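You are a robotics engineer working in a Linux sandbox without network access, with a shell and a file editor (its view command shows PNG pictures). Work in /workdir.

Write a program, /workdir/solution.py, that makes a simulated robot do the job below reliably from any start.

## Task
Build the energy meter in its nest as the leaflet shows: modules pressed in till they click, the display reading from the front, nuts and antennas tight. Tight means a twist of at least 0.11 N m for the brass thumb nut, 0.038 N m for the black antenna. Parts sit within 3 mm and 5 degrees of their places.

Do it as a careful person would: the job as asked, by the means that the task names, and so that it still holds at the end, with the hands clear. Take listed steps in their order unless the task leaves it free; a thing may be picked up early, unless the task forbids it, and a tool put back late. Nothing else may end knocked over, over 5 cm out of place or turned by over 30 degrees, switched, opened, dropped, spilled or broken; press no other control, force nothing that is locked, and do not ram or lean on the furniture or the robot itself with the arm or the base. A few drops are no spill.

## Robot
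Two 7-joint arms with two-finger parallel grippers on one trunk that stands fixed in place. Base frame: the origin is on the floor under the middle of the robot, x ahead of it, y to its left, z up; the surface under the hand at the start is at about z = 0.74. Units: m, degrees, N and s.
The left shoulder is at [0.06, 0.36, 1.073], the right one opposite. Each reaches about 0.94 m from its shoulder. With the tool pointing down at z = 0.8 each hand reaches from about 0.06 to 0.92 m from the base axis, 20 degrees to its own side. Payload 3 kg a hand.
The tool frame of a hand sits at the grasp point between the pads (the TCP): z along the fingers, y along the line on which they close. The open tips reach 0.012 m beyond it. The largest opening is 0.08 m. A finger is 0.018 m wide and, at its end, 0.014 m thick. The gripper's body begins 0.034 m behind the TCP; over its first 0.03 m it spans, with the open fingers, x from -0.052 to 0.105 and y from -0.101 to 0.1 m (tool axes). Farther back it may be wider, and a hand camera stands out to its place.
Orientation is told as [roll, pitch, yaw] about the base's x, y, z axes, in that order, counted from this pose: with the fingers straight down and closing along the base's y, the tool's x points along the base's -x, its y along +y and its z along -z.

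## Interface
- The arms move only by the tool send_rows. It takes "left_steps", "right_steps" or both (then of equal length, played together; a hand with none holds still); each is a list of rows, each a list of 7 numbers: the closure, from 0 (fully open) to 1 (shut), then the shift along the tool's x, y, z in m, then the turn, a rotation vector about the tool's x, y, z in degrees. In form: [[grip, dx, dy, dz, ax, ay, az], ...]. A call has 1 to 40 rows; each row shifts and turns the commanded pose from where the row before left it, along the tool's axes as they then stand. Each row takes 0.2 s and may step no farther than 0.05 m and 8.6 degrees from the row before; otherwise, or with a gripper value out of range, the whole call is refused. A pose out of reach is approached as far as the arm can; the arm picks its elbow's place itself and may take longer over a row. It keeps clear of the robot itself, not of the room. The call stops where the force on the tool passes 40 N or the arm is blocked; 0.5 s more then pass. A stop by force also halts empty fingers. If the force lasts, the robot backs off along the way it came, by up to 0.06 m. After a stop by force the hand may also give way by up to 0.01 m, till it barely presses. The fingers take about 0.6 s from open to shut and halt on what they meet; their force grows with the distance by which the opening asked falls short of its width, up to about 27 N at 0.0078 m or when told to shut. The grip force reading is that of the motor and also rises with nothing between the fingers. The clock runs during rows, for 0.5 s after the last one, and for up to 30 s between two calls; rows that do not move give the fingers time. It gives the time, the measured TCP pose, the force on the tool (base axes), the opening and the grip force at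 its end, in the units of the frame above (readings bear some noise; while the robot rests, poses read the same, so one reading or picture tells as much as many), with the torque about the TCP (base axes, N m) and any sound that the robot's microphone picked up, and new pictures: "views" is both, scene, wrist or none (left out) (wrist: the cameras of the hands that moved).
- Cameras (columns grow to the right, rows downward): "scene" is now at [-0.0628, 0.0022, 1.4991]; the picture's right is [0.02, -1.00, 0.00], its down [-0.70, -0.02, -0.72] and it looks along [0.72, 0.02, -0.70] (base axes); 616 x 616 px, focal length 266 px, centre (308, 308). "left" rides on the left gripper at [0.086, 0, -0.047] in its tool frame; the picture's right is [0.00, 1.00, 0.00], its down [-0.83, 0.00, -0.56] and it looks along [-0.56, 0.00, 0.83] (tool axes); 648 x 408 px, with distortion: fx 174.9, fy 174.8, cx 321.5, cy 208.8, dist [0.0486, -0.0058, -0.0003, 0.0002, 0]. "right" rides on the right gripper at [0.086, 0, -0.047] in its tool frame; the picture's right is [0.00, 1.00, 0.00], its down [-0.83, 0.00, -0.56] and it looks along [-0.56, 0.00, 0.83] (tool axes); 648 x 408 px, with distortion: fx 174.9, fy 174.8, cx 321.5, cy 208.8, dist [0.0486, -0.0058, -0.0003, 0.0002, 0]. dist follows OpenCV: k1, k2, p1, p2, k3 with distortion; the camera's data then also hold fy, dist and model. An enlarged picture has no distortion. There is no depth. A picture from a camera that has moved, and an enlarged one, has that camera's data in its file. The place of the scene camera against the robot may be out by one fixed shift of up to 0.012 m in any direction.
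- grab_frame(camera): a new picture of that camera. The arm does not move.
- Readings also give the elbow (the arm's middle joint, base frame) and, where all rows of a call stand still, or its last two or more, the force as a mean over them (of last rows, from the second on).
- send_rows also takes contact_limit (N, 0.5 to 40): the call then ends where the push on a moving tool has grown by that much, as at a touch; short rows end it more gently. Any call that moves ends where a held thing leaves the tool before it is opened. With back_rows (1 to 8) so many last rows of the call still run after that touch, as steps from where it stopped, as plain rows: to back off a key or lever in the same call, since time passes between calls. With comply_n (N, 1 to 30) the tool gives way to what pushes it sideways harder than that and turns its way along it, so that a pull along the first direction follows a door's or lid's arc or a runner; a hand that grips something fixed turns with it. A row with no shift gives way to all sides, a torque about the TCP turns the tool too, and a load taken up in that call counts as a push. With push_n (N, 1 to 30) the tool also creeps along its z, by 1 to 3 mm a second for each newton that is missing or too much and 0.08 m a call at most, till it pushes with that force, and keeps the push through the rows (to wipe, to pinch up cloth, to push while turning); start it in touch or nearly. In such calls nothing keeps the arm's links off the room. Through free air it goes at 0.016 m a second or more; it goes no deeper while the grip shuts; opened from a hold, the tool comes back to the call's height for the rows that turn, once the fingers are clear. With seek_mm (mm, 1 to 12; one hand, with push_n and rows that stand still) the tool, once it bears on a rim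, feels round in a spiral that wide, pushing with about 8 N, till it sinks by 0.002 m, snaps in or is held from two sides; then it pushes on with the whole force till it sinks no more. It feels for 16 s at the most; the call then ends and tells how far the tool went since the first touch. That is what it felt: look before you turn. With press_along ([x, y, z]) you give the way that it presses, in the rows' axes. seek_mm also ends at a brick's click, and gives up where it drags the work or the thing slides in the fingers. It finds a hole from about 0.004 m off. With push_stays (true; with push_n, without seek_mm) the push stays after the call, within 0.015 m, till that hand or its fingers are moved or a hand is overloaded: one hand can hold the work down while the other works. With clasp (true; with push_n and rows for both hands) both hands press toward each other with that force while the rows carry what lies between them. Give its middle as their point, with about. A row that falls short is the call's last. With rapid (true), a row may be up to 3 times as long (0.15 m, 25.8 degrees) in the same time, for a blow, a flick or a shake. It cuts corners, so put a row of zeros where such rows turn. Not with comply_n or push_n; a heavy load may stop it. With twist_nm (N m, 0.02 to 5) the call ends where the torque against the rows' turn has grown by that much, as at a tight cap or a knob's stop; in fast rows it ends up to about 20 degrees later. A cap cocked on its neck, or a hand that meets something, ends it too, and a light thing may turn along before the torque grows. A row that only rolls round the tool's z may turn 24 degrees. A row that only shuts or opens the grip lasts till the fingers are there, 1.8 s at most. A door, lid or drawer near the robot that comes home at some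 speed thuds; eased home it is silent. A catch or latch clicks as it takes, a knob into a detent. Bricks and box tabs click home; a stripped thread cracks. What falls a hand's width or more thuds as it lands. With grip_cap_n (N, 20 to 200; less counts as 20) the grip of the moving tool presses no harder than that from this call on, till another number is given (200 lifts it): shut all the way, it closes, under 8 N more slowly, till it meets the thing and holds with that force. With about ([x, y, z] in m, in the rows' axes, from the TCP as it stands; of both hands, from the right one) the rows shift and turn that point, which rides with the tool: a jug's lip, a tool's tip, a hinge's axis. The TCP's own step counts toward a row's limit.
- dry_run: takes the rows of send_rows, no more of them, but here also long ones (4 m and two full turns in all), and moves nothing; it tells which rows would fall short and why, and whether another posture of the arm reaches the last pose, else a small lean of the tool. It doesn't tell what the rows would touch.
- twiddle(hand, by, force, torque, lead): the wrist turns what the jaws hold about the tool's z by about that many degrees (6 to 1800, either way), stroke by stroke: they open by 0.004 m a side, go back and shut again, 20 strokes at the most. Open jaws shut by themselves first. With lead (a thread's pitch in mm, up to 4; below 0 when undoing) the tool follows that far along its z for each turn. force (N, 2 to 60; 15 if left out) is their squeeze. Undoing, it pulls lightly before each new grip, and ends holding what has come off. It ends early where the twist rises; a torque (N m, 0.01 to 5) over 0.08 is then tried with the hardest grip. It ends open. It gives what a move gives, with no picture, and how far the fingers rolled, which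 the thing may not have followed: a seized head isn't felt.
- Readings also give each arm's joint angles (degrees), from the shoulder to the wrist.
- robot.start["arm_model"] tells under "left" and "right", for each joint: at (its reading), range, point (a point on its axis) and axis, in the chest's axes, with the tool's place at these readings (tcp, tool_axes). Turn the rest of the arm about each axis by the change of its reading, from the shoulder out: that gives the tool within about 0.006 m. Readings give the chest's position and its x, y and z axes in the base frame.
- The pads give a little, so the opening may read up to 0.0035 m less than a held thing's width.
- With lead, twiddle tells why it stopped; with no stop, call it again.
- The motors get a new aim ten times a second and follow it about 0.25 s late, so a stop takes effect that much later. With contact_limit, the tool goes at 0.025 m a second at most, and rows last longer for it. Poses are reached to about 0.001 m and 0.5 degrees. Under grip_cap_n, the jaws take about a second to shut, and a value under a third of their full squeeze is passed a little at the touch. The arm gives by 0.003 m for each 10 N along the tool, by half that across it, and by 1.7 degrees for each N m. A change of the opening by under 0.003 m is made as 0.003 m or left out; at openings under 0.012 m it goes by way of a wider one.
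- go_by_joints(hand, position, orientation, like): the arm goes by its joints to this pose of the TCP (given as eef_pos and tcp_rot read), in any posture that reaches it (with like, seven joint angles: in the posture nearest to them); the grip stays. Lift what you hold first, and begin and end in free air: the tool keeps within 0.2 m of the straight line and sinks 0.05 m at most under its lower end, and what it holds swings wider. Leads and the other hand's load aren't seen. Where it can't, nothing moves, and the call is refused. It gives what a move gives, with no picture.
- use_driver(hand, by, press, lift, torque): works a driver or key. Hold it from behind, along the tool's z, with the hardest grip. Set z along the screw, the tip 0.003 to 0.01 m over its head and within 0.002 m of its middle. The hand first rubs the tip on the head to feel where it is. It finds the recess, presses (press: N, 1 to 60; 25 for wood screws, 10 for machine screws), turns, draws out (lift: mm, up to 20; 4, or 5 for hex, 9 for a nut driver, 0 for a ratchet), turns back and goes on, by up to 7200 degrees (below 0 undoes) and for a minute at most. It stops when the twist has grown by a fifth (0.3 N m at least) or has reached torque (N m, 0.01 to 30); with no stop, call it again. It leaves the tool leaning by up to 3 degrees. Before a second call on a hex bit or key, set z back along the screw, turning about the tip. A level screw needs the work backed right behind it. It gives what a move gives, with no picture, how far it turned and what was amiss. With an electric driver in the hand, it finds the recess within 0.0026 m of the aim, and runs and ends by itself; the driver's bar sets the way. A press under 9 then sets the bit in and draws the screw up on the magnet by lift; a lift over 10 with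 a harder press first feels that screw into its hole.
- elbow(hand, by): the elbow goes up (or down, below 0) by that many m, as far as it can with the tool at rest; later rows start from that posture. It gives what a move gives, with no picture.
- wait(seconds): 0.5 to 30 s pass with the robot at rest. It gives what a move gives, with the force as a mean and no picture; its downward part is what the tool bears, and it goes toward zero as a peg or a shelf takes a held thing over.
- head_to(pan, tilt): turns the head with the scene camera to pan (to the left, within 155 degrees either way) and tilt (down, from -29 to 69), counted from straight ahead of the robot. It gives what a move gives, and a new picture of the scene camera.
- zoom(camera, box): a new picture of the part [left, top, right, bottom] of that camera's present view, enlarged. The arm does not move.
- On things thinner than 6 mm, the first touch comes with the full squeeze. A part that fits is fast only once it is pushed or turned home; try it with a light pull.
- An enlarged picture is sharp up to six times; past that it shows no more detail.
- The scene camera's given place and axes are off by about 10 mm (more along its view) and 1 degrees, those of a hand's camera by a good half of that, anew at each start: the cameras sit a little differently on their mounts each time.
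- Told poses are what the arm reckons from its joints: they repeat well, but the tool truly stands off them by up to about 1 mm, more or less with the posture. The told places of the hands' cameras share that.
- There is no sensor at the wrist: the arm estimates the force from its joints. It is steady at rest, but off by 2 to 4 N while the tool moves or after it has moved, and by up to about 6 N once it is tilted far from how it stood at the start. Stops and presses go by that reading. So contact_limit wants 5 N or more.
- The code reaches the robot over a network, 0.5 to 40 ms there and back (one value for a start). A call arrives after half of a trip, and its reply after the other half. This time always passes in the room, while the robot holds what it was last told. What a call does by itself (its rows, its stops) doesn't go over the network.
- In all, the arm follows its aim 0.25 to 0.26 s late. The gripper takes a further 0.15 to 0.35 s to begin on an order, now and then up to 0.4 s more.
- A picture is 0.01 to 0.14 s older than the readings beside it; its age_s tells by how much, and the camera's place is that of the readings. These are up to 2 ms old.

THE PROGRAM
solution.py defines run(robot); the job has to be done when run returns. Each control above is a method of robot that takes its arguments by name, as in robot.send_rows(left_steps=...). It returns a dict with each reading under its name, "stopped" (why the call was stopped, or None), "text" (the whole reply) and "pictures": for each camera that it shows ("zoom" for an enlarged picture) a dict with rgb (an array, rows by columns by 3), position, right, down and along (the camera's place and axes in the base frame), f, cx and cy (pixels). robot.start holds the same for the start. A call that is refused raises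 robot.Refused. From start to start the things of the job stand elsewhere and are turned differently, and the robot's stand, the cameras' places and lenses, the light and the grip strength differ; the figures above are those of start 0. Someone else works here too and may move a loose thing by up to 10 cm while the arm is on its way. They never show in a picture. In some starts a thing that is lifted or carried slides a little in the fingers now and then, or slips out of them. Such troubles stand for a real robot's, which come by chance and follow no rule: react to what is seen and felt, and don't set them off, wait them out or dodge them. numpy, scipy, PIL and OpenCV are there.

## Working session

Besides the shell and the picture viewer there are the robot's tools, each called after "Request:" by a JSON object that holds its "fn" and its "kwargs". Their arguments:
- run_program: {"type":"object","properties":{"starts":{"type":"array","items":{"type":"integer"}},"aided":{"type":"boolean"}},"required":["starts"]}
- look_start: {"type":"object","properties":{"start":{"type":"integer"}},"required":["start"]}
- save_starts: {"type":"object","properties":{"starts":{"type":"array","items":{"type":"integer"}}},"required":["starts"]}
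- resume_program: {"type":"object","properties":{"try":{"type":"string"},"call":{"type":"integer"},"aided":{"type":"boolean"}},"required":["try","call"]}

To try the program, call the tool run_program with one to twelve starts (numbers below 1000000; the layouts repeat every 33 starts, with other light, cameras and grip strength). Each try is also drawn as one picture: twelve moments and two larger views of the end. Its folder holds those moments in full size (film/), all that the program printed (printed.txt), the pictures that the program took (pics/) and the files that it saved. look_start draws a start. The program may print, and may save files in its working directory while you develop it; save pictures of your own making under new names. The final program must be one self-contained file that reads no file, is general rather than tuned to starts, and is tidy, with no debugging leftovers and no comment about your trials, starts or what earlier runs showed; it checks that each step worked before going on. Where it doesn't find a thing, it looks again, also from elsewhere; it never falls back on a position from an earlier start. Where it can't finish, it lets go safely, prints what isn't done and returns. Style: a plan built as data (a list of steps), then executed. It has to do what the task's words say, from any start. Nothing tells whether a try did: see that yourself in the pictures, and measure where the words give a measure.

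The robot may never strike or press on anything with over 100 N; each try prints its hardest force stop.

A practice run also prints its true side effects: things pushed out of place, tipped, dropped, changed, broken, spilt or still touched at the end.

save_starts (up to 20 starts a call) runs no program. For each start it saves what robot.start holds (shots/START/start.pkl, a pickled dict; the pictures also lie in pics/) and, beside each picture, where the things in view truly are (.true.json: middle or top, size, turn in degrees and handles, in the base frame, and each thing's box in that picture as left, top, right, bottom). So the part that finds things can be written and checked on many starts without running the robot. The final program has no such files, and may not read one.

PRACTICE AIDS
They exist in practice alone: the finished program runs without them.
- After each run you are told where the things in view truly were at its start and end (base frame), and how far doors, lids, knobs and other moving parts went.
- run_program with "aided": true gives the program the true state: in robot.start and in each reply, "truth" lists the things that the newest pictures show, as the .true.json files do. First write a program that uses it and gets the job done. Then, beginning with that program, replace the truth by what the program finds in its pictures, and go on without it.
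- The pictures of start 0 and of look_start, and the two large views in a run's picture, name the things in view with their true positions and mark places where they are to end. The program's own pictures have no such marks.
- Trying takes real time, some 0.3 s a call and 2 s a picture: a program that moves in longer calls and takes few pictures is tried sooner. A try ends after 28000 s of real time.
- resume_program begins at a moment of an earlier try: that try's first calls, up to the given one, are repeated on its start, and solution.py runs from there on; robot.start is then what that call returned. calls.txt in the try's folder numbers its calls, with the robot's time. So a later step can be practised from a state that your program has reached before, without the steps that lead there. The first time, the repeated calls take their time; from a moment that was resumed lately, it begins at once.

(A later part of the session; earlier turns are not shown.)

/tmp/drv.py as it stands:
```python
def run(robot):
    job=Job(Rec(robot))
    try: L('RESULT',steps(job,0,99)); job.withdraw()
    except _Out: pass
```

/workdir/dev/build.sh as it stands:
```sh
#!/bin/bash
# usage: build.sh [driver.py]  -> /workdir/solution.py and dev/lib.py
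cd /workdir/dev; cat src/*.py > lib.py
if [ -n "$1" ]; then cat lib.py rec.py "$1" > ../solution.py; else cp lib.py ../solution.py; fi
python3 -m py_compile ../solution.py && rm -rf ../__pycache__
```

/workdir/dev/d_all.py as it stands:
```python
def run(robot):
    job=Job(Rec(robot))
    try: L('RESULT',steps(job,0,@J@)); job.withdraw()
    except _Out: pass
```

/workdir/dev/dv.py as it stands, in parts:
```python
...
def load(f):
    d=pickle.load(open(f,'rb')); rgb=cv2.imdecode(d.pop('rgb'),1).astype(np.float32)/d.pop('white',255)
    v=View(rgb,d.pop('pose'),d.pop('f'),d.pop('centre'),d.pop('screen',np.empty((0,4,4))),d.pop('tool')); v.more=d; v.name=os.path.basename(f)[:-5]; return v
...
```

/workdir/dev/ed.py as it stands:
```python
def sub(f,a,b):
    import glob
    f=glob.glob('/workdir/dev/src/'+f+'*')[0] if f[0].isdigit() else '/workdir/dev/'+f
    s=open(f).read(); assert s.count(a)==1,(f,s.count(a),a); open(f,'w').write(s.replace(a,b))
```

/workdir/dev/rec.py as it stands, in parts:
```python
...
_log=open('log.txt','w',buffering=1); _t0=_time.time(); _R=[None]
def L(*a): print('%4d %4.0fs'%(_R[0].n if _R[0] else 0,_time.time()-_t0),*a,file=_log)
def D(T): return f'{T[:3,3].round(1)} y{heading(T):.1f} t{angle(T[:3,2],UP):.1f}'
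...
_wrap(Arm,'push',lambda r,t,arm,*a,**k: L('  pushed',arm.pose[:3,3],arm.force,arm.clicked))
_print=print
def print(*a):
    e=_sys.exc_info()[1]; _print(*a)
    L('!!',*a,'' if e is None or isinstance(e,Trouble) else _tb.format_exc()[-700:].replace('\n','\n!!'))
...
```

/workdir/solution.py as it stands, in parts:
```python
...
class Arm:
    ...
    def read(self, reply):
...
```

```bash
cd /workdir/dev; cat > /tmp/e.py <<'E'
from ed import sub
sub('rec.py',"def L(*a): print(","_print=print\ndef L(*a): _print(")
sub('rec.py',"_print=print\ndef print(*a):","def print(*a):")
E
./p /tmp/e.py; sed "s/@J@/99/" d_all.py > /tmp/drv.py; ./build.sh /tmp/drv.py
cat > smoke.py <<'E'
# replays the recorded replies of a run against solution.py as far as the calls go alike (crash test only)
import pickle,runpy,os,sys,glob,numpy as np
os.makedirs('/tmp/smoke',exist_ok=True); os.chdir('/tmp/smoke')
st=pickle.load(open('/workdir/shots/0/start.pkl','rb'))
class R:
    start=st
    class Refused(Exception): pass
    def __getattr__(s,n):
        def f(**k): raise s.Refused('smoke '+n)
        return f
runpy.run_path('/workdir/solution.py')['run'](R())
print(open('log.txt').read()[-1500:] if os.path.exists('log.txt') else '')
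E
python3 smoke.py 2>&1 | tail -30
```

```text
!!    arm.settle()
!!    ~~~~~~~~~~^^
!!  File "/workdir/solution.py", line 588, in settle
!!    self.read(self.robot.wait(seconds=0.5))
!!              ~~~~~~~~~~~~~~~^^^^^^^^^^^^^
!!  File "/workdir/solution.py", line 1787, in call
!!    r=getattr(s._r,name)(**kw); _pk.dump((name,kw,s._slim(r)),s.f); s.f.flush()
!!  File "/workdir/dev/smoke.py", line 9, in f
!!    def f(**k): raise s.Refused('smoke '+n)
!!                ^^^^^^^^^^^^^^^^^^^^^^^^^^^
!!R.Refused: smoke wait
!!
   9    0s !! withdraw: smoke wait Traceback (most recent call last):
!!  File "/workdir/solution.py", line 1754, in withdraw
!!    self.recover()
!!    ~~~~~~~~~~~~^^
!!  File "/workdir/solution.py", line 1729, in recover
!!    arm.settle()
!!    ~~~~~~~~~~^^
!!  File "/workdir/solution.py", line 588, in settle
!!    self.read(self.robot.wait(seconds=0.5))
!!              ~~~~~~~~~~~~~~~^^^^^^^^^^^^^
!!  File "/workdir/solution.py", line 1787, in call
!!    r=getattr(s._r,name)(**kw); _pk.dump((name,kw,s._slim(r)),s.f); s.f.flush()
!!  File "/workdir/dev/smoke.py", line 9, in f
!!    def f(**k): raise s.Refused('smoke '+n)
!!                ^^^^^^^^^^^^^^^^^^^^^^^^^^^
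!!R.Refused: smoke wait
!!
```

Request:
{"fn": "run_program", "kwargs": {"starts": [0,1,2,3,4,6], "aided": true}}

```text
start 0: the program ran to its end; ended at 36 s after 32 calls; force stops 0; side effects: none; picture: runs/020_start0/film.png
truly, at the start (base frame, m): green power board middle [0.735, 0.22, 0.765], turned -90.0 degrees; purple logic board middle [0.599, 0.212, 0.76], turned 33.0 degrees; white meter cover middle [0.505, 0.0, 0.753], turned 59.0 degrees; cream spacer middle [0.473, -0.211, 0.752], turned -94.0 degrees; cream spacer middle [0.835, -0.285, 0.752], turned 55.0 degrees; cream spacer middle [0.674, -0.352, 0.76], turned -150.0 degrees; cream spacer middle [0.714, -0.331, 0.76], turned -146.0 degrees; black supply module middle [0.747, -0.175, 0.756], turned -90.0 degrees; blue transformer middle [0.781, 0.034, 0.755], turned 16.0 degrees; blue transformer middle [0.545, -0.375, 0.749], turned -119.0 degrees; blue transformer middle [0.635, -0.286, 0.755], turned 115.0 degrees; display module middle [0.674, -0.176, 0.754], turned -54.0 degrees; brown radio module middle [0.68, -0.265, 0.754], turned -90.0 degrees; brass thumb nut middle [0.56, -0.165, 0.754], turned -90.0 degrees; brass thumb nut middle [0.56, -0.217, 0.754], turned -90.0 degrees; brass thumb nut middle [0.56, -0.269, 0.754], turned -90.0 degrees
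truly, at the end (base frame, m): green power board middle [0.735, 0.22, 0.765], turned -90.0 degrees; purple logic board middle [0.599, 0.212, 0.76], turned 33.0 degrees; white meter cover middle [0.505, 0.0, 0.753], turned 59.0 degrees; cream spacer middle [0.473, -0.211, 0.752], turned -94.0 degrees; cream spacer middle [0.835, -0.285, 0.752], turned 55.0 degrees; cream spacer middle [0.674, -0.352, 0.76], turned -150.0 degrees; cream spacer middle [0.714, -0.331, 0.76], turned -146.0 degrees; black supply module middle [0.747, -0.175, 0.756], turned -90.0 degrees; blue transformer middle [0.781, 0.034, 0.755], turned 16.0 degrees; blue transformer middle [0.545, -0.375, 0.749], turned -119.0 degrees; blue transformer middle [0.635, -0.286, 0.755], turned 115.0 degrees; display module middle [0.674, -0.176, 0.754], turned -54.0 degrees; brown radio module middle [0.68, -0.265, 0.754], turned -90.0 degrees; brass thumb nut middle [0.56, -0.165, 0.754], turned -90.0 degrees; brass thumb nut middle [0.56, -0.217, 0.754], turned -90.0 degrees; brass thumb nut middle [0.56, -0.269, 0.754], turned -90.0 degrees
set aside antenna: max() iterable argument is empty
set aside antenna: max() iterable argument is empty
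set aside antenna: max() iterable argument is empty
set aside antenna: max() iterable argument is empty
set aside antenna: max() iterable argument is empty
set aside antenna: max() iterable argument is empty
set aside antenna: max() iterable argument is empty

start 1: the program ran to its end; ended at 115 s after 63 calls; force stops 0; side effects: none; picture: runs/020_start1/film.png
truly, at the start (base frame, m): green power board middle [0.499, 0.175, 0.754], turned -142.0 degrees; purple logic board middle [0.569, 0.392, 0.759], turned -27.0 degrees; white meter cover middle [0.446, 0.001, 0.749], turned 99.0 degrees; cream spacer middle [0.8, 0.104, 0.752], turned 51.0 degrees; cream spacer middle [0.674, -0.17, 0.76], turned 63.0 degrees; cream spacer middle [0.448, -0.11, 0.752], turned -143.0 degrees; cream spacer middle [0.637, -0.057, 0.76], turned -17.0 degrees; black supply module middle [0.747, -0.025, 0.756], turned -90.0 degrees; blue transformer middle [0.771, 0.067, 0.755], turned -98.0 degrees; blue transformer middle [0.754, -0.166, 0.755], turned -105.0 degrees; blue transformer middle [0.855, -0.148, 0.747], turned 61.0 degrees; display module middle [0.678, -0.033, 0.754], turned 81.0 degrees; brown radio module middle [0.68, -0.115, 0.754], turned -90.0 degrees; brass thumb nut middle [0.56, -0.015, 0.754], turned -90.0 degrees; brass thumb nut middle [0.547, -0.052, 0.754], turned 65.0 degrees; brass thumb nut middle [0.56, -0.119, 0.754], turned -90.0 degrees
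truly, at the end (base frame, m): green power board middle [0.499, 0.175, 0.754], turned -142.0 degrees; purple logic board middle [0.569, 0.392, 0.759], turned -27.0 degrees; white meter cover middle [0.446, 0.001, 0.749], turned 99.0 degrees; cream spacer middle [0.8, 0.104, 0.752], turned 51.0 degrees; cream spacer middle [0.674, -0.17, 0.76], turned 63.0 degrees; cream spacer middle [0.448, -0.11, 0.752], turned -143.0 degrees; cream spacer middle [0.637, -0.057, 0.76], turned -17.0 degrees; black supply module middle [0.747, -0.025, 0.756], turned -90.0 degrees; blue transformer middle [0.771, 0.067, 0.755], turned -99.0 degrees; blue transformer middle [0.754, -0.166, 0.755], turned -105.0 degrees; blue transformer middle [0.855, -0.148, 0.747], turned 61.0 degrees; display module middle [0.678, -0.033, 0.754], turned 81.0 degrees; brown radio module middle [0.68, -0.115, 0.754], turned -90.0 degrees; brass thumb nut middle [0.56, -0.015, 0.754], turned -90.0 degrees; brass thumb nut middle [0.547, -0.052, 0.754], turned 65.0 degrees; brass thumb nut middle [0.56, -0.119, 0.754], turned -90.0 degrees
set aside antenna: max() iterable argument is empty
set aside antenna: max() iterable argument is empty
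set aside antenna: max() iterable argument is empty
set aside antenna: max() iterable argument is empty
set aside antenna: max() iterable argument is empty
set aside antenna: max() iterable argument is empty
set aside antenna: max() iterable argument is empty

start 2: the program ran to its end; ended at 162 s after 126 calls; force stops 0; side effects: none; picture: runs/020_start2/film.png
truly, at the start (base frame, m): green power board middle [0.785, 0.22, 0.765], turned -90.0 degrees; purple logic board middle [0.604, 0.245, 0.754], turned -32.0 degrees; white meter cover middle [0.544, 0.042, 0.753], turned 46.0 degrees; cream spacer middle [0.429, -0.258, 0.752], turned 32.0 degrees; cream spacer middle [0.716, -0.301, 0.76], turned -115.0 degrees; cream spacer middle [0.654, -0.176, 0.76], turned 89.0 degrees; cream spacer middle [0.862, -0.291, 0.752], turned 99.0 degrees; black supply module middle [0.797, -0.175, 0.756], turned -90.0 degrees; blue transformer middle [0.65, -0.308, 0.755], turned -56.0 degrees; blue transformer middle [0.622, -0.375, 0.747], turned -49.0 degrees; blue transformer middle [0.684, -0.353, 0.755], turned -96.0 degrees; display module middle [0.73, -0.195, 0.754], turned -90.0 degrees; brown radio module middle [0.747, -0.257, 0.754], turned 115.0 degrees; brass thumb nut middle [0.61, -0.165, 0.754], turned -90.0 degrees; brass thumb nut middle [0.61, -0.217, 0.754], turned -90.0 degrees; brass thumb nut middle [0.61, -0.269, 0.754], turned -90.0 degrees
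truly, at the end (base frame, m): green power board middle [0.785, 0.22, 0.765], turned -90.0 degrees; purple logic board middle [0.604, 0.245, 0.754], turned -32.0 degrees; white meter cover middle [0.544, 0.042, 0.753], turned 46.0 degrees; cream spacer middle [0.429, -0.258, 0.752], turned 32.0 degrees; cream spacer middle [0.716, -0.301, 0.76], turned -115.0 degrees; cream spacer middle [0.654, -0.176, 0.76], turned 89.0 degrees; cream spacer middle [0.862, -0.291, 0.752], turned 99.0 degrees; black supply module middle [0.797, -0.175, 0.756], turned -90.0 degrees; blue transformer middle [0.65, -0.308, 0.755], turned -56.0 degrees; blue transformer middle [0.622, -0.375, 0.747], turned -49.0 degrees; blue transformer middle [0.684, -0.353, 0.755], turned -96.0 degrees; display module middle [0.73, -0.195, 0.754], turned -90.0 degrees; brown radio module middle [0.747, -0.257, 0.754], turned 115.0 degrees; brass thumb nut middle [0.61, -0.165, 0.754], turned -90.0 degrees; brass thumb nut middle [0.61, -0.217, 0.754], turned -90.0 degrees; brass thumb nut middle [0.61, -0.269, 0.754], turned -90.0 degrees
take bearings: the mat is not to be seen
take bearings: the mat is not to be seen
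take bearings: the mat is not to be seen
take bearings: the mat is not to be seen
take bearings: the mat is not to be seen
take bearings: the mat is not to be seen
take bearings: the mat is not to be seen

start 3: the program ran to its end; ended at 2964 s after 1150 calls; force stops 0; side effects: none; picture: runs/020_start3/film.png
truly, at the start (base frame, m): green power board middle [0.736, 0.371, 0.765], turned -93.0 degrees; purple logic board middle [0.647, 0.32, 0.763], turned -90.0 degrees; white meter cover middle [0.515, 0.207, 0.753], turned 139.0 degrees; cream spacer middle [0.835, -0.201, 0.752], turned -120.0 degrees; cream spacer middle [0.396, -0.195, 0.752], turned -133.0 degrees; cream spacer middle [0.817, -0.244, 0.752], turned 87.0 degrees; cream spacer middle [0.65, -0.258, 0.76], turned -71.0 degrees; black supply module middle [0.747, -0.075, 0.756], turned -90.0 degrees; blue transformer middle [0.594, -0.133, 0.755], turned 104.0 degrees; blue transformer middle [0.634, -0.214, 0.755], turned -177.0 degrees; blue transformer middle [0.782, -0.196, 0.755], turned 10.0 degrees; display module middle [0.68, -0.095, 0.754], turned -90.0 degrees; brown radio module middle [0.691, -0.179, 0.754], turned 162.0 degrees; brass thumb nut middle [0.56, -0.065, 0.754], turned -90.0 degrees; brass thumb nut middle [0.56, -0.117, 0.754], turned -90.0 degrees; brass thumb nut middle [0.56, -0.169, 0.754], turned -90.0 degrees
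truly, at the end (base frame, m): green power board middle [0.646, 0.089, 0.77], turned -90.0 degrees; purple logic board middle [0.647, 0.32, 0.763], turned -90.0 degrees; white meter cover middle [0.515, 0.207, 0.753], turned 139.0 degrees; cream spacer middle [0.835, -0.201, 0.752], turned -120.0 degrees; cream spacer middle [0.396, -0.195, 0.752], turned -133.0 degrees; cream spacer middle [0.817, -0.244, 0.752], turned 87.0 degrees; cream spacer middle [0.65, -0.258, 0.76], turned -71.0 degrees; black supply module middle [0.646, 0.143, 0.772], turned -90.0 degrees; blue transformer middle [0.44, -0.03, 0.747], turned 180.0 degrees; blue transformer middle [0.634, -0.214, 0.755], turned -177.0 degrees; blue transformer middle [0.782, -0.196, 0.755], turned 10.0 degrees; display module middle [0.68, -0.095, 0.754], turned -90.0 degrees; brown radio module middle [0.691, -0.179, 0.754], turned 162.0 degrees; brass thumb nut middle [0.56, -0.065, 0.754], turned -90.0 degrees; brass thumb nut middle [0.56, -0.117, 0.754], turned -90.0 degrees; brass thumb nut middle [0.56, -0.169, 0.754], turned -90.0 degrees
press transformer: the transformer does not come to lie right
press transformer: the transformer does not come to lie right
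press transformer: the transformer does not come to lie right
press transformer: the transformer does not come to lie right
press transformer: the transformer does not come to lie right
press transformer: the transformer does not come to lie right
press transformer: the transformer does not come to lie right

start 4: the program ran to its end; ended at 226 s after 167 calls; force stops 0; side effects: none; picture: runs/020_start4/film.png
truly, at the start (base frame, m): green power board middle [0.604, 0.259, 0.762], turned -2.0 degrees; purple logic board middle [0.583, 0.338, 0.76], turned 1.0 degrees; white meter cover middle [0.47, 0.156, 0.753], turned -172.0 degrees; cream spacer middle [0.626, -0.25, 0.76], turned -156.0 degrees; cream spacer middle [0.806, -0.098, 0.752], turned -169.0 degrees; cream spacer middle [0.838, -0.164, 0.752], turned -152.0 degrees; cream spacer middle [0.816, -0.213, 0.752], turned -63.0 degrees; black supply module middle [0.726, -0.084, 0.756], turned 176.0 degrees; blue transformer middle [0.734, -0.233, 0.755], turned -107.0 degrees; blue transformer middle [0.612, -0.089, 0.755], turned 61.0 degrees; blue transformer middle [0.877, -0.163, 0.747], turned -9.0 degrees; display module middle [0.68, -0.095, 0.754], turned -90.0 degrees; brown radio module middle [0.68, -0.165, 0.754], turned -90.0 degrees; brass thumb nut middle [0.56, -0.065, 0.754], turned -90.0 degrees; brass thumb nut middle [0.56, -0.117, 0.754], turned -90.0 degrees; brass thumb nut middle [0.56, -0.169, 0.754], turned -90.0 degrees
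truly, at the end (base frame, m): green power board middle [0.604, 0.259, 0.762], turned -2.0 degrees; purple logic board middle [0.583, 0.338, 0.76], turned 1.0 degrees; white meter cover middle [0.47, 0.156, 0.753], turned -172.0 degrees; cream spacer middle [0.626, -0.25, 0.76], turned -156.0 degrees; cream spacer middle [0.806, -0.098, 0.752], turned -169.0 degrees; cream spacer middle [0.838, -0.164, 0.752], turned -152.0 degrees; cream spacer middle [0.816, -0.213, 0.752], turned -63.0 degrees; black supply module middle [0.726, -0.084, 0.756], turned 176.0 degrees; blue transformer middle [0.734, -0.233, 0.755], turned -107.0 degrees; blue transformer middle [0.612, -0.089, 0.755], turned 61.0 degrees; blue transformer middle [0.877, -0.163, 0.747], turned -9.0 degrees; display module middle [0.68, -0.095, 0.754], turned -90.0 degrees; brown radio module middle [0.68, -0.165, 0.754], turned -90.0 degrees; brass thumb nut middle [0.56, -0.065, 0.754], turned -90.0 degrees; brass thumb nut middle [0.56, -0.117, 0.754], turned -90.0 degrees; brass thumb nut middle [0.56, -0.169, 0.754], turned -90.0 degrees
take bearings: the nest is not to be seen
take bearings: the nest is not to be seen
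take bearings: the nest is not to be seen
take bearings: the nest is not to be seen
take bearings: the nest is not to be seen
take bearings: the nest is not to be seen
take bearings: the nest is not to be seen

start 6: the program ran to its end; ended at 315 s after 186 calls; force stops 0; side effects: none; picture: runs/020_start6/film.png
truly, at the start (base frame, m): green power board middle [0.573, 0.306, 0.756], turned 47.0 degrees; purple logic board middle [0.785, 0.281, 0.763], turned -115.0 degrees; white meter cover middle [0.563, 0.023, 0.753], turned 113.0 degrees; cream spacer middle [0.505, -0.123, 0.752], turned 164.0 degrees; cream spacer middle [0.438, -0.272, 0.752], turned 174.0 degrees; cream spacer middle [0.846, 0.033, 0.752], turned 38.0 degrees; cream spacer middle [0.867, -0.263, 0.752], turned -29.0 degrees; black supply module middle [0.797, -0.125, 0.756], turned -90.0 degrees; blue transformer middle [0.797, -0.09, 0.755], turned 166.0 degrees; blue transformer middle [0.701, -0.191, 0.755], turned 1.0 degrees; blue transformer middle [0.827, -0.045, 0.755], turned 17.0 degrees; display module middle [0.73, -0.145, 0.754], turned -90.0 degrees; brown radio module middle [0.743, -0.203, 0.754], turned -52.0 degrees; brass thumb nut middle [0.61, -0.115, 0.754], turned -90.0 degrees; brass thumb nut middle [0.63, -0.173, 0.754], turned -171.0 degrees; brass thumb nut middle [0.61, -0.219, 0.754], turned -90.0 degrees
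truly, at the end (base frame, m): green power board middle [0.573, 0.306, 0.756], turned 47.0 degrees; purple logic board middle [0.785, 0.281, 0.763], turned -115.0 degrees; white meter cover middle [0.563, 0.023, 0.753], turned 113.0 degrees; cream spacer middle [0.505, -0.123, 0.752], turned 164.0 degrees; cream spacer middle [0.438, -0.272, 0.752], turned 174.0 degrees; cream spacer middle [0.846, 0.033, 0.752], turned 38.0 degrees; cream spacer middle [0.867, -0.263, 0.752], turned -29.0 degrees; black supply module middle [0.797, -0.125, 0.756], turned -90.0 degrees; blue transformer middle [0.797, -0.09, 0.755], turned 167.0 degrees; blue transformer middle [0.701, -0.191, 0.755], turned 1.0 degrees; blue transformer middle [0.827, -0.045, 0.755], turned 17.0 degrees; display module middle [0.73, -0.145, 0.754], turned -90.0 degrees; brown radio module middle [0.743, -0.203, 0.754], turned -52.0 degrees; brass thumb nut middle [0.61, -0.115, 0.754], turned -90.0 degrees; brass thumb nut middle [0.63, -0.173, 0.754], turned -171.0 degrees; brass thumb nut middle [0.61, -0.219, 0.754], turned -90.0 degrees
lay power board: no hand gets at the power board
lay power board: the fingers missed the power board
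lay power board: the fingers missed the power board
lay power board: the fingers missed the power board
lay power board: the fingers missed the power board
lay power board: the fingers missed the power board
lay power board: the fingers missed the power board
```

```bash
cd /workdir/dev; for s in 0 1; do echo == $s; ./lg 020_start$s 200 | grep -v '^!!' | head -40 | cut -c1-220; done; echo == 2; ./lg 020_start2 200 | head -8;  echo == 4; ./lg 020_start4 200 | head -12
```

```text
== 0
   0    0s SNAP 0 call 0 rss 90 cpu 0
   0    0s STEP 0 take bearings
   7   11s   fit calibrate None 0.99 [ 2.4 -7.5  3.7] y-0.2 t0.3 moved [ 2.43 -7.52  3.73] [-0.04  0.3  -0.19]
  15   25s   fit calibrate None 1.00 [ 3.3 -3.3 11. ] y0.2 t0.1 moved [ 3.25 -3.29 11.01] [0.07 0.04 0.16]
  18   29s   fit find_mat BENCH 0.77 [638.2  -8.  754.2] y0.2 t0.4 moved [-24.16   0.83  14.16] [-0.25  0.29 -0.07]
  21   34s   fit find_nest NEST 0.91 [644.7 -10.5 756.2] y-90.1 t0.0 moved [ 0.46 -0.58 -0.75] [ 0.    0.   -0.26]
  25   41s   fit find_nest NEST 0.85 [645.1 -10.5 757.6] y-90.0 t0.0 moved [ 0.9  -0.54  0.6 ] [-0.   -0.   -0.11]
  25   41s SNAP 1 call 25 rss 203 cpu 1
  25   41s STEP 1 survey
  32   57s   detect power board 6s 0.45
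  32   65s   detect logic board 8s 0.48
  32   78s   detect cover 13s 0.75 0.61 0.60
  32   82s   detect transformer 4s 0.85 0.79 0.69 0.68
  32   84s   detect thumb nut 2s 0.75 0.74 0.69 0.67
  32   89s   detect antenna 6s 0.87 0.77 0.26 0.20
  32   99s   detect supply module 10s 0.89 0.29 0.20
  32  122s   detect display 23s 0.78 0.66 0.54
  32  131s   detect radio module 9s 0.75 0.50 0.35
  32  138s   detect spacer 7s 0.85 0.80 0.71 0.69 0.61 0.50
  32  138s SNAP 2 call 32 rss 220 cpu 49
  32  138s STEP 2 set aside antenna
  32  138s !! set aside antenna: max() iterable argument is empty Traceback (most recent call last):
  32  138s !! set aside antenna: max() iterable argument is empty Traceback (most recent call last):
  32  138s !! set aside antenna: max() iterable argument is empty Traceback (most recent call last):
  32  138s !! set aside antenna: max() iterable argument is empty Traceback (most recent call last):
  32  138s !! set aside antenna: max() iterable argument is empty Traceback (most recent call last):
  32  138s !! set aside antenna: max() iterable argument is empty Traceback (most recent call last):
  32  138s !! set aside antenna: max() iterable argument is empty Traceback (most recent call last):
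  32  138s !! GAVE UP 2
  32  138s RESULT False
== 1
   0    0s SNAP 0 call 0 rss 90 cpu 0
   0    0s STEP 0 take bearings
   7   11s   fit calibrate None 0.97 [-0.3  1.  15. ] y-0.2 t0.1 moved [-0.26  0.96 14.96] [-0.08 -0.04 -0.18]
  15   24s   fit calibrate None 0.93 [4.  5.  7.2] y-0.4 t0.7 moved [3.98 5.01 7.23] [ 0.64  0.24 -0.38]
  18   28s   fit find_mat BENCH 0.80 [648.5 124.6 755.4] y-0.4 t1.0 moved [-19.88   0.51  15.45] [-0.97 -0.4  -0.85]
  21   34s   fit find_nest NEST 0.97 [645.6 139.2 756.9] y-90.0 t0.0 moved [ 1.09  0.54 -0.12] [-0.  -0.   0.4]
  25   41s   fit find_nest NEST 0.96 [644.6 137.9 755.9] y-90.1 t0.0 moved [ 0.15  1.26 -1.14] [-0.    0.    0.23]
  25   41s SNAP 1 call 25 rss 202 cpu 1
  25   41s STEP 1 survey
  32   63s   detect power board 11s 0.28
  32   70s   detect logic board 7s 0.54 0.50
  32   84s   detect cover 14s 0.68 0.63 0.62
  32   90s   detect transformer 6s 0.76 0.73 0.72
  32   92s   detect thumb nut 2s 0.69 0.61 0.60 0.57 0.14
  32   99s   detect antenna 7s 0.78 0.75 0.43 0.25
  32  116s   detect supply module 18s 0.90 0.27 0.26
  32  142s   detect display 25s 0.79 0.63 0.59
  32  148s   detect radio module 7s 0.80 0.47 0.47
  32  152s   detect spacer 4s 0.82 0.81 0.73 0.71 0.60 0.48
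  32  152s SNAP 2 call 32 rss 202 cpu 58
  32  152s STEP 2 set aside antenna
  35  178s   locate antenna 0.68 [745.6 112.4 785.5] y-0.0 t0.0 off [4.6  2.18 0.08]
  35  179s   plan 1s left [745.6 112.4 817.5] [60. -0. -0.] > [ 350.2 -101.6  809.4] [-0.  0.  0.] w 11.8 last True cost 1.0
  46  202s   hold antenna 0.94 [ 349.9 -101.6  797.1] y-60.1 t0.2 moved [-0.02 -0.03 -0.18] [ 0.06  0.02 -0.  ]
  47  204s    . send_rows {'contact_limit': 6} [ 349.9 -101.9  808.5] F [1.6, -0.2, 2.2] gap 10.2 
  49  207s !! set aside antenna: max() iterable argument is empty Traceback (most recent call last):
  51  209s !! set aside antenna: max() iterable argument is empty Traceback (most recent call last):
  53  210s !! set aside antenna: max() iterable argument is empty Traceback (most recent call last):
  55  212s !! set aside antenna: max() iterable argument is empty Traceback (most recent call last):
  57  213s !! set aside antenna: max() iterable argument is empty Traceback (most recent call last):
  59  214s !! set aside antenna: max() iterable argument is empty Traceback (most recent call last):
  61  216s !! set aside antenna: max() iterable argument is empty Traceback (most recent call last):
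  61  216s !! GAVE UP 2
  61  216s RESULT False
== 2
   0    0s SNAP 0 call 0 rss 90 cpu 0
   0    0s STEP 0 take bearings
   7   12s   fit calibrate None 0.80 [ 3.   0.7 -9.7] y-0.6 t0.4 moved [ 2.98  0.67 -9.67] [ 0.22 -0.33 -0.58]
  15   25s   fit calibrate None 0.98 [-1.9 -1.2  2.1] y-0.3 t0.2 moved [-1.92 -1.16  2.15] [ 0.18 -0.15 -0.26]
  18   29s   fit find_mat BENCH 0.41 [719.1 -10.6 746.1] y-1.1 t1.4 moved [-10.07  10.91   6.09] [-1.37 -0.37 -1.65]
  18   29s !! take bearings: the mat is not to be seen 
  25   38s   fit calibrate None 0.99 [  2.6   0.7 -10.3] y-0.7 t0.4 moved [  2.59   0.7  -10.26] [ 0.42 -0.07 -0.74]
  33   51s   fit calibrate None 0.97 [-2.1 -1.2  2.3] y-0.3 t0.1 moved [-2.1  -1.21  2.33] [ 0.12 -0.08 -0.3 ]
== 4
   0    0s SNAP 0 call 0 rss 90 cpu 0
   0    0s STEP 0 take bearings
   7    8s   fit calibrate None 0.91 [2.  4.6 4.5] y-0.0 t0.5 moved [2.01 4.59 4.46] [-0.26 -0.47 -0.01]
  15   19s   fit calibrate None 0.98 [ 0.9 -1.6 -5. ] y0.4 t0.7 moved [ 0.88 -1.57 -5.02] [-0.58  0.39  0.37]
  18   24s   fit find_mat BENCH 0.79 [608.7  90.6 750.5] y0.3 t0.4 moved [-10.43  -2.63  10.52] [ 0.35  0.2  -0.34]
  21   30s   fit find_nest NEST 0.42 [630.4  89.1 757. ] y-90.0 t0.0 moved [-0.32  0.45  0.02] [ 0.   -0.   -0.25]
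  21   30s !! take bearings: the nest is not to be seen 
  30   43s   fit calibrate None 0.99 [2.  4.4 4.7] y-0.1 t0.6 moved [1.98 4.43 4.75] [-0.37 -0.42 -0.06]
  38   54s   fit calibrate None 1.00 [ 0.9 -1.5 -4.9] y0.3 t0.7 moved [ 0.87 -1.52 -4.95] [-0.49  0.43  0.35]
  41   58s   fit find_mat BENCH 0.79 [608.9  90.6 750.4] y0.3 t0.4 moved [-10.25  -2.61  10.42] [ 0.34  0.19 -0.34]
  44   62s   fit find_nest NEST 0.41 [630.7  89.8 757.4] y-90.0 t0.0 moved [-0.12  1.23  0.4 ] [ 0.   -0.   -0.29]
  44   62s !! take bearings: the nest is not to be seen 
```

```bash
cd /workdir/dev; cat ov.py; echo == 6; ./lg 020_start6 200 "elbow" | sed -n '18,75p' | cut -c1-240
```

```text
"""ov.py RUN COLS SIZE sel...   sel: call numbers a-b, tag or KIND names (all must match); 'raw' = no dots, 'wide' = whole picture"""
from dv import *
def fits(run):
    f=open(f'/workdir/runs/{run}/fits.pkl','rb'); out=[]
    while True:
        try: out.append(pickle.load(f))
        except (EOFError,pickle.UnpicklingError): return out
def views(run,r):
    vs=[load(f'/workdir/runs/{run}/{n}.view') for n in r['views']]
    for v,s in zip(vs,r['screens']): v.screen=s.astype(float)
    return vs
def tile(v,k,pose,size,label,raw=False,margin=1.25):
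    p=v.aimed_at(pose[:3,3],k.radius*margin,k.radius*margin*2/size); return upright(v,bgr(p) if raw else drawn(p,k,pose),label)
if __name__=='__main__':
    sel=sys.argv[4:]; ims=[]; size=int(sys.argv[3])
    for run in sys.argv[1].split(','):
      for r in fits(run):
        rng=[s for s in sel if s[0].isdigit()]; tags=[s for s in sel if s.islower() and s not in('raw','wide','last')]; kinds=[s for s in sel if s.isupper()]
        if rng and not any(int(s.split('-')[0])<=r['n']<=int(s.split('-')[-1]) for s in rng): continue
        if tags and r['tag'] not in tags or kinds and r['kind'] not in kinds or r['kind'] in (None,'BENCH'): continue
        for v in views(run,r)[-1 if 'last' in sel else 0:]:
            k=getattr(lib,r['kind']); lab=f"{r['n']} {r['tag'][:6]} {r['share']:.2f}"
            ims.append(cv2.resize(upright(v,bgr(v) if 'raw' in sel else drawn(v,k,r['pose']),lab),None,fx=size/v.rgb.shape[1],fy=size/v.rgb.shape[1]) if 'wide' in sel else tile(v,k,r['pose'],size,lab,'raw' in sel))
    mont(ims,int(sys.argv[2]),rot=False); print(len(ims))
== 6
  32  127s   detect radio module 4s 0.61 0.47 0.43
  32  130s   detect spacer 3s 0.75 0.73 0.69 0.58 0.44 0.43
  32  130s SNAP 2 call 32 rss 205 cpu 50
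  32  130s STEP 2 set aside antenna
  35  156s   locate antenna 0.49 [794.4  12.2 786.2] y0.0 t0.0 off [ 3.33  0.65 -0.27]
  35  157s   plan 1s left [787.9  15.9 814.8] [150.  12.   0.] > [403.7  92.3 807.1] [-60.  12.   0.] w 11.8 last True cost 1.2
  39  166s   refine antenna 0.67 [794.6  12.  786.2] y0.0 t0.0 moved [ 0.24 -0.25 -0.06]
  47  181s   hold antenna 0.95 [399.1 100.  798. ] y149.7 t0.2 moved [ 0.02 -0.1   0.2 ] [ 0.11 -0.13  0.02]
  48  184s    . send_rows {'contact_limit': 6} [403.4  92.8 807.1] F [-2.0, 1.8, -1.0] gap 10.0 
  54  191s   locate antenna 0.52 [794.6  68.2 786.2] y-0.0 t0.0 off [ 3.09  0.53 -0.27]
  54  192s   plan 1s left [790.2  68.2 804. ] [ -0. -12.   0.] > [454.2 -23.3 796.2] [150. -12.   0.] w 11.8 last True cost 1.1
  58  195s   refine antenna 0.74 [795.1  68.5 785.7] y-0.0 t0.0 moved [ 0.42  0.3  -0.58]
  67  213s   hold antenna 0.78 [449.9 -21.6 798.9] y150.3 t0.3 moved [ 0.05  0.11 -1.08] [ 0.    0.02 -0.  ]
  68  216s    . send_rows {'contact_limit': 6} [454.2 -23.2 796. ] F [-0.9, 3.7, 3.7] gap 10.3 
  70  218s SNAP 3 call 70 rss 264 cpu 52
  70  218s STEP 3 lay power board
  73  225s   locate power board 0.24 [572.  306.6 750. ] y47.2 t0.4 off [ 2.61  2.26 -0.14]
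  73  225s   plan 0s left [561.9 295.6 757.9] [47.2  0.3  0.1] > [695.1  54.6 771.7] [-89.8  -0.   -0. ] w 56 last True cost inf
  73  226s   plan 1s left [572.  306.6 768.6] [-30.   0.   0.] > [489.5 279.  773.8] [-0.  0.  0.] w 188.52637123103605 last True cost inf
  73  226s   plan 0s left [572.  306.6 768.6] [-30.   0.   0.] > [489.3 339.  773.8] [-0.  0.  0.] w 188.52637123103605 last True cost inf
  73  226s !! lay power board: no hand gets at the power board 
  78  231s   locate power board 0.30 [572.3 306.6 750.1] y47.2 t0.7 off [ 0.29 -0.01  0.11]
  78  231s   plan 0s left [562.1 295.6 757.9] [47.2  0.1  0.6] > [695.1  54.6 771.7] [-89.8  -0.   -0. ] w 56 last True cost inf
  78  231s   plan 1s left [572.3 306.6 769.2] [-45.   0.   0.] > [489.5 279.  774.7] [-0.  0.  0.] w 188.5246449896076 last True cost 1.7
  78  231s   plan 0s left [572.3 306.6 769.2] [-45.   0.   0.] > [489.3 339.  774.7] [-0.  0.  0.] w 188.5246449896076 last True cost inf
  81  236s   refine power board 0.36 [572.7 306.4 749.9] y47.4 t0.1 moved [ 0.4  -0.21 -0.19]
  85  240s !! lay power board: the fingers missed the power board 
  90  247s   detect power board 2s 0.48 0.37
  93  252s   locate power board 0.21 [572.  306.8 750.4] y47.3 t0.0 off [ 0.05 -0.22  3.15]
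  96  257s   locate power board 0.30 [572.2 305.9 750. ] y47.4 t0.0 off [ 0.27 -0.9  -0.44]
  96  257s   plan 0s left [562.1 294.9 757.8] [47.4 -0.   0. ] > [695.1  54.6 771.7] [-89.8  -0.   -0. ] w 56 last True cost inf
  96  258s   plan 0s left [572.2 305.9 769. ] [-30.   0.   0.] > [489.5 279.  774.5] [-0.  0.  0.] w 188.50996728791233 last True cost 1.7
  96  258s   plan 0s left [572.2 305.9 769. ] [-30.   0.   0.] > [489.3 339.  774.5] [-0.  0.  0.] w 188.50996728791233 last True cost inf
  99  262s   refine power board 0.33 [572.4 306.2 749.8] y47.4 t0.0 moved [ 0.18  0.25 -0.23]
 103  267s !! lay power board: the fingers missed the power board 
 108  275s   detect power board 2s 0.44
 111  283s   locate power board 0.29 [572.9 305.5 749.9] y47.1 t0.3 off [ 3.61 -0.37 -0.23]
 114  286s   locate power board 0.32 [573.5 305.7 750.9] y47.0 t0.6 off [0.56 0.19 1.04]
 114  286s   plan 0s left [563.2 294.7 758.6] [47.  -0.5 -0.2] > [695.1  54.6 771.7] [-89.8  -0.   -0. ] w 56 last True cost inf
 114  287s   plan 1s left [573.5 305.7 770.7] [-45.   0.   0.] > [489.5 279.  776.2] [-165.    0.    0.] w 188.53227059160193 last True cost 1.7
 114  287s   plan 0s left [573.5 305.7 770.7] [-45.   0.   0.] > [489.3 339.  776.2] [-0.  0.  0.] w 188.53227059160193 last True cost inf
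 117  292s   refine power board 0.33 [572.3 306.4 749.8] y47.5 t0.1 moved [-1.16  0.72 -1.12]
 121  297s !! lay power board: the fingers missed the power board 
 126  304s   detect power board 3s 0.44
 129  312s   locate power board 0.20 [572.9 306.1 750.8] y47.3 t0.0 off [ 1.46 -1.29 -2.17]
 132  316s   locate power board 0.24 [573.1 306.1 750.4] y47.3 t1.1 off [ 0.21  0.02 -0.36]
 132  316s   plan 0s left [562.8 295.2 758.2] [47.3 -0.   1.1] > [695.1  54.6 771.7] [-89.8  -0.   -0. ] w 56 last True cost inf
 132  316s   plan 1s left [573.1 306.1 769.9] [-45.   0.   0.] > [489.5 279.  775.4] [-0.  0.  0.] w 188.52686915017424 last True cost 1.7
 132  316s   plan 0s left [573.1 306.1 769.9] [-45.   0.   0.] > [489.3 339.  775.4] [-0.  0.  0.] w 188.52686915017424 last True cost inf
 135  321s   refine power board 0.35 [572.7 306.4 749.7] y47.4 t0.1 moved [-0.39  0.25 -0.71]
 139  325s !! lay power board: the fingers missed the power board 
 145  334s   detect power board 3s 0.46
 149  341s   locate power board 0.33 [572.8 306.2 749.4] y47.1 t0.7 off [ 1.82 -1.69 -6.87]
 153  345s   locate power board 0.27 [572.7 306.3 749.4] y47.1 t1.1 off [-0.05  0.12  0.04]
 153  345s   plan 0s left [562.4 295.4 757.2] [47.1 -0.   1.1] > [695.1  54.6 771.7] [-89.8  -0.   -0. ] w 56 last True cost inf
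 153  346s   plan 1s left [572.7 306.3 768.8] [-30.   0.   0.] > [489.5 279.  775.4] [-165.    0.    0.] w 188.52597103551665 last True cost 1.7
 153  346s   plan 0s left [572.7 306.3 768.8] [-30.   0.   0.] > [489.3 339.  775.4] [-0.  0.  0.] w 188.52597103551665 last True cost inf
 157  350s   refine power board 0.38 [572.4 306.3 749.8] y47.4 t0.1 moved [-0.3  -0.02  0.36]
```

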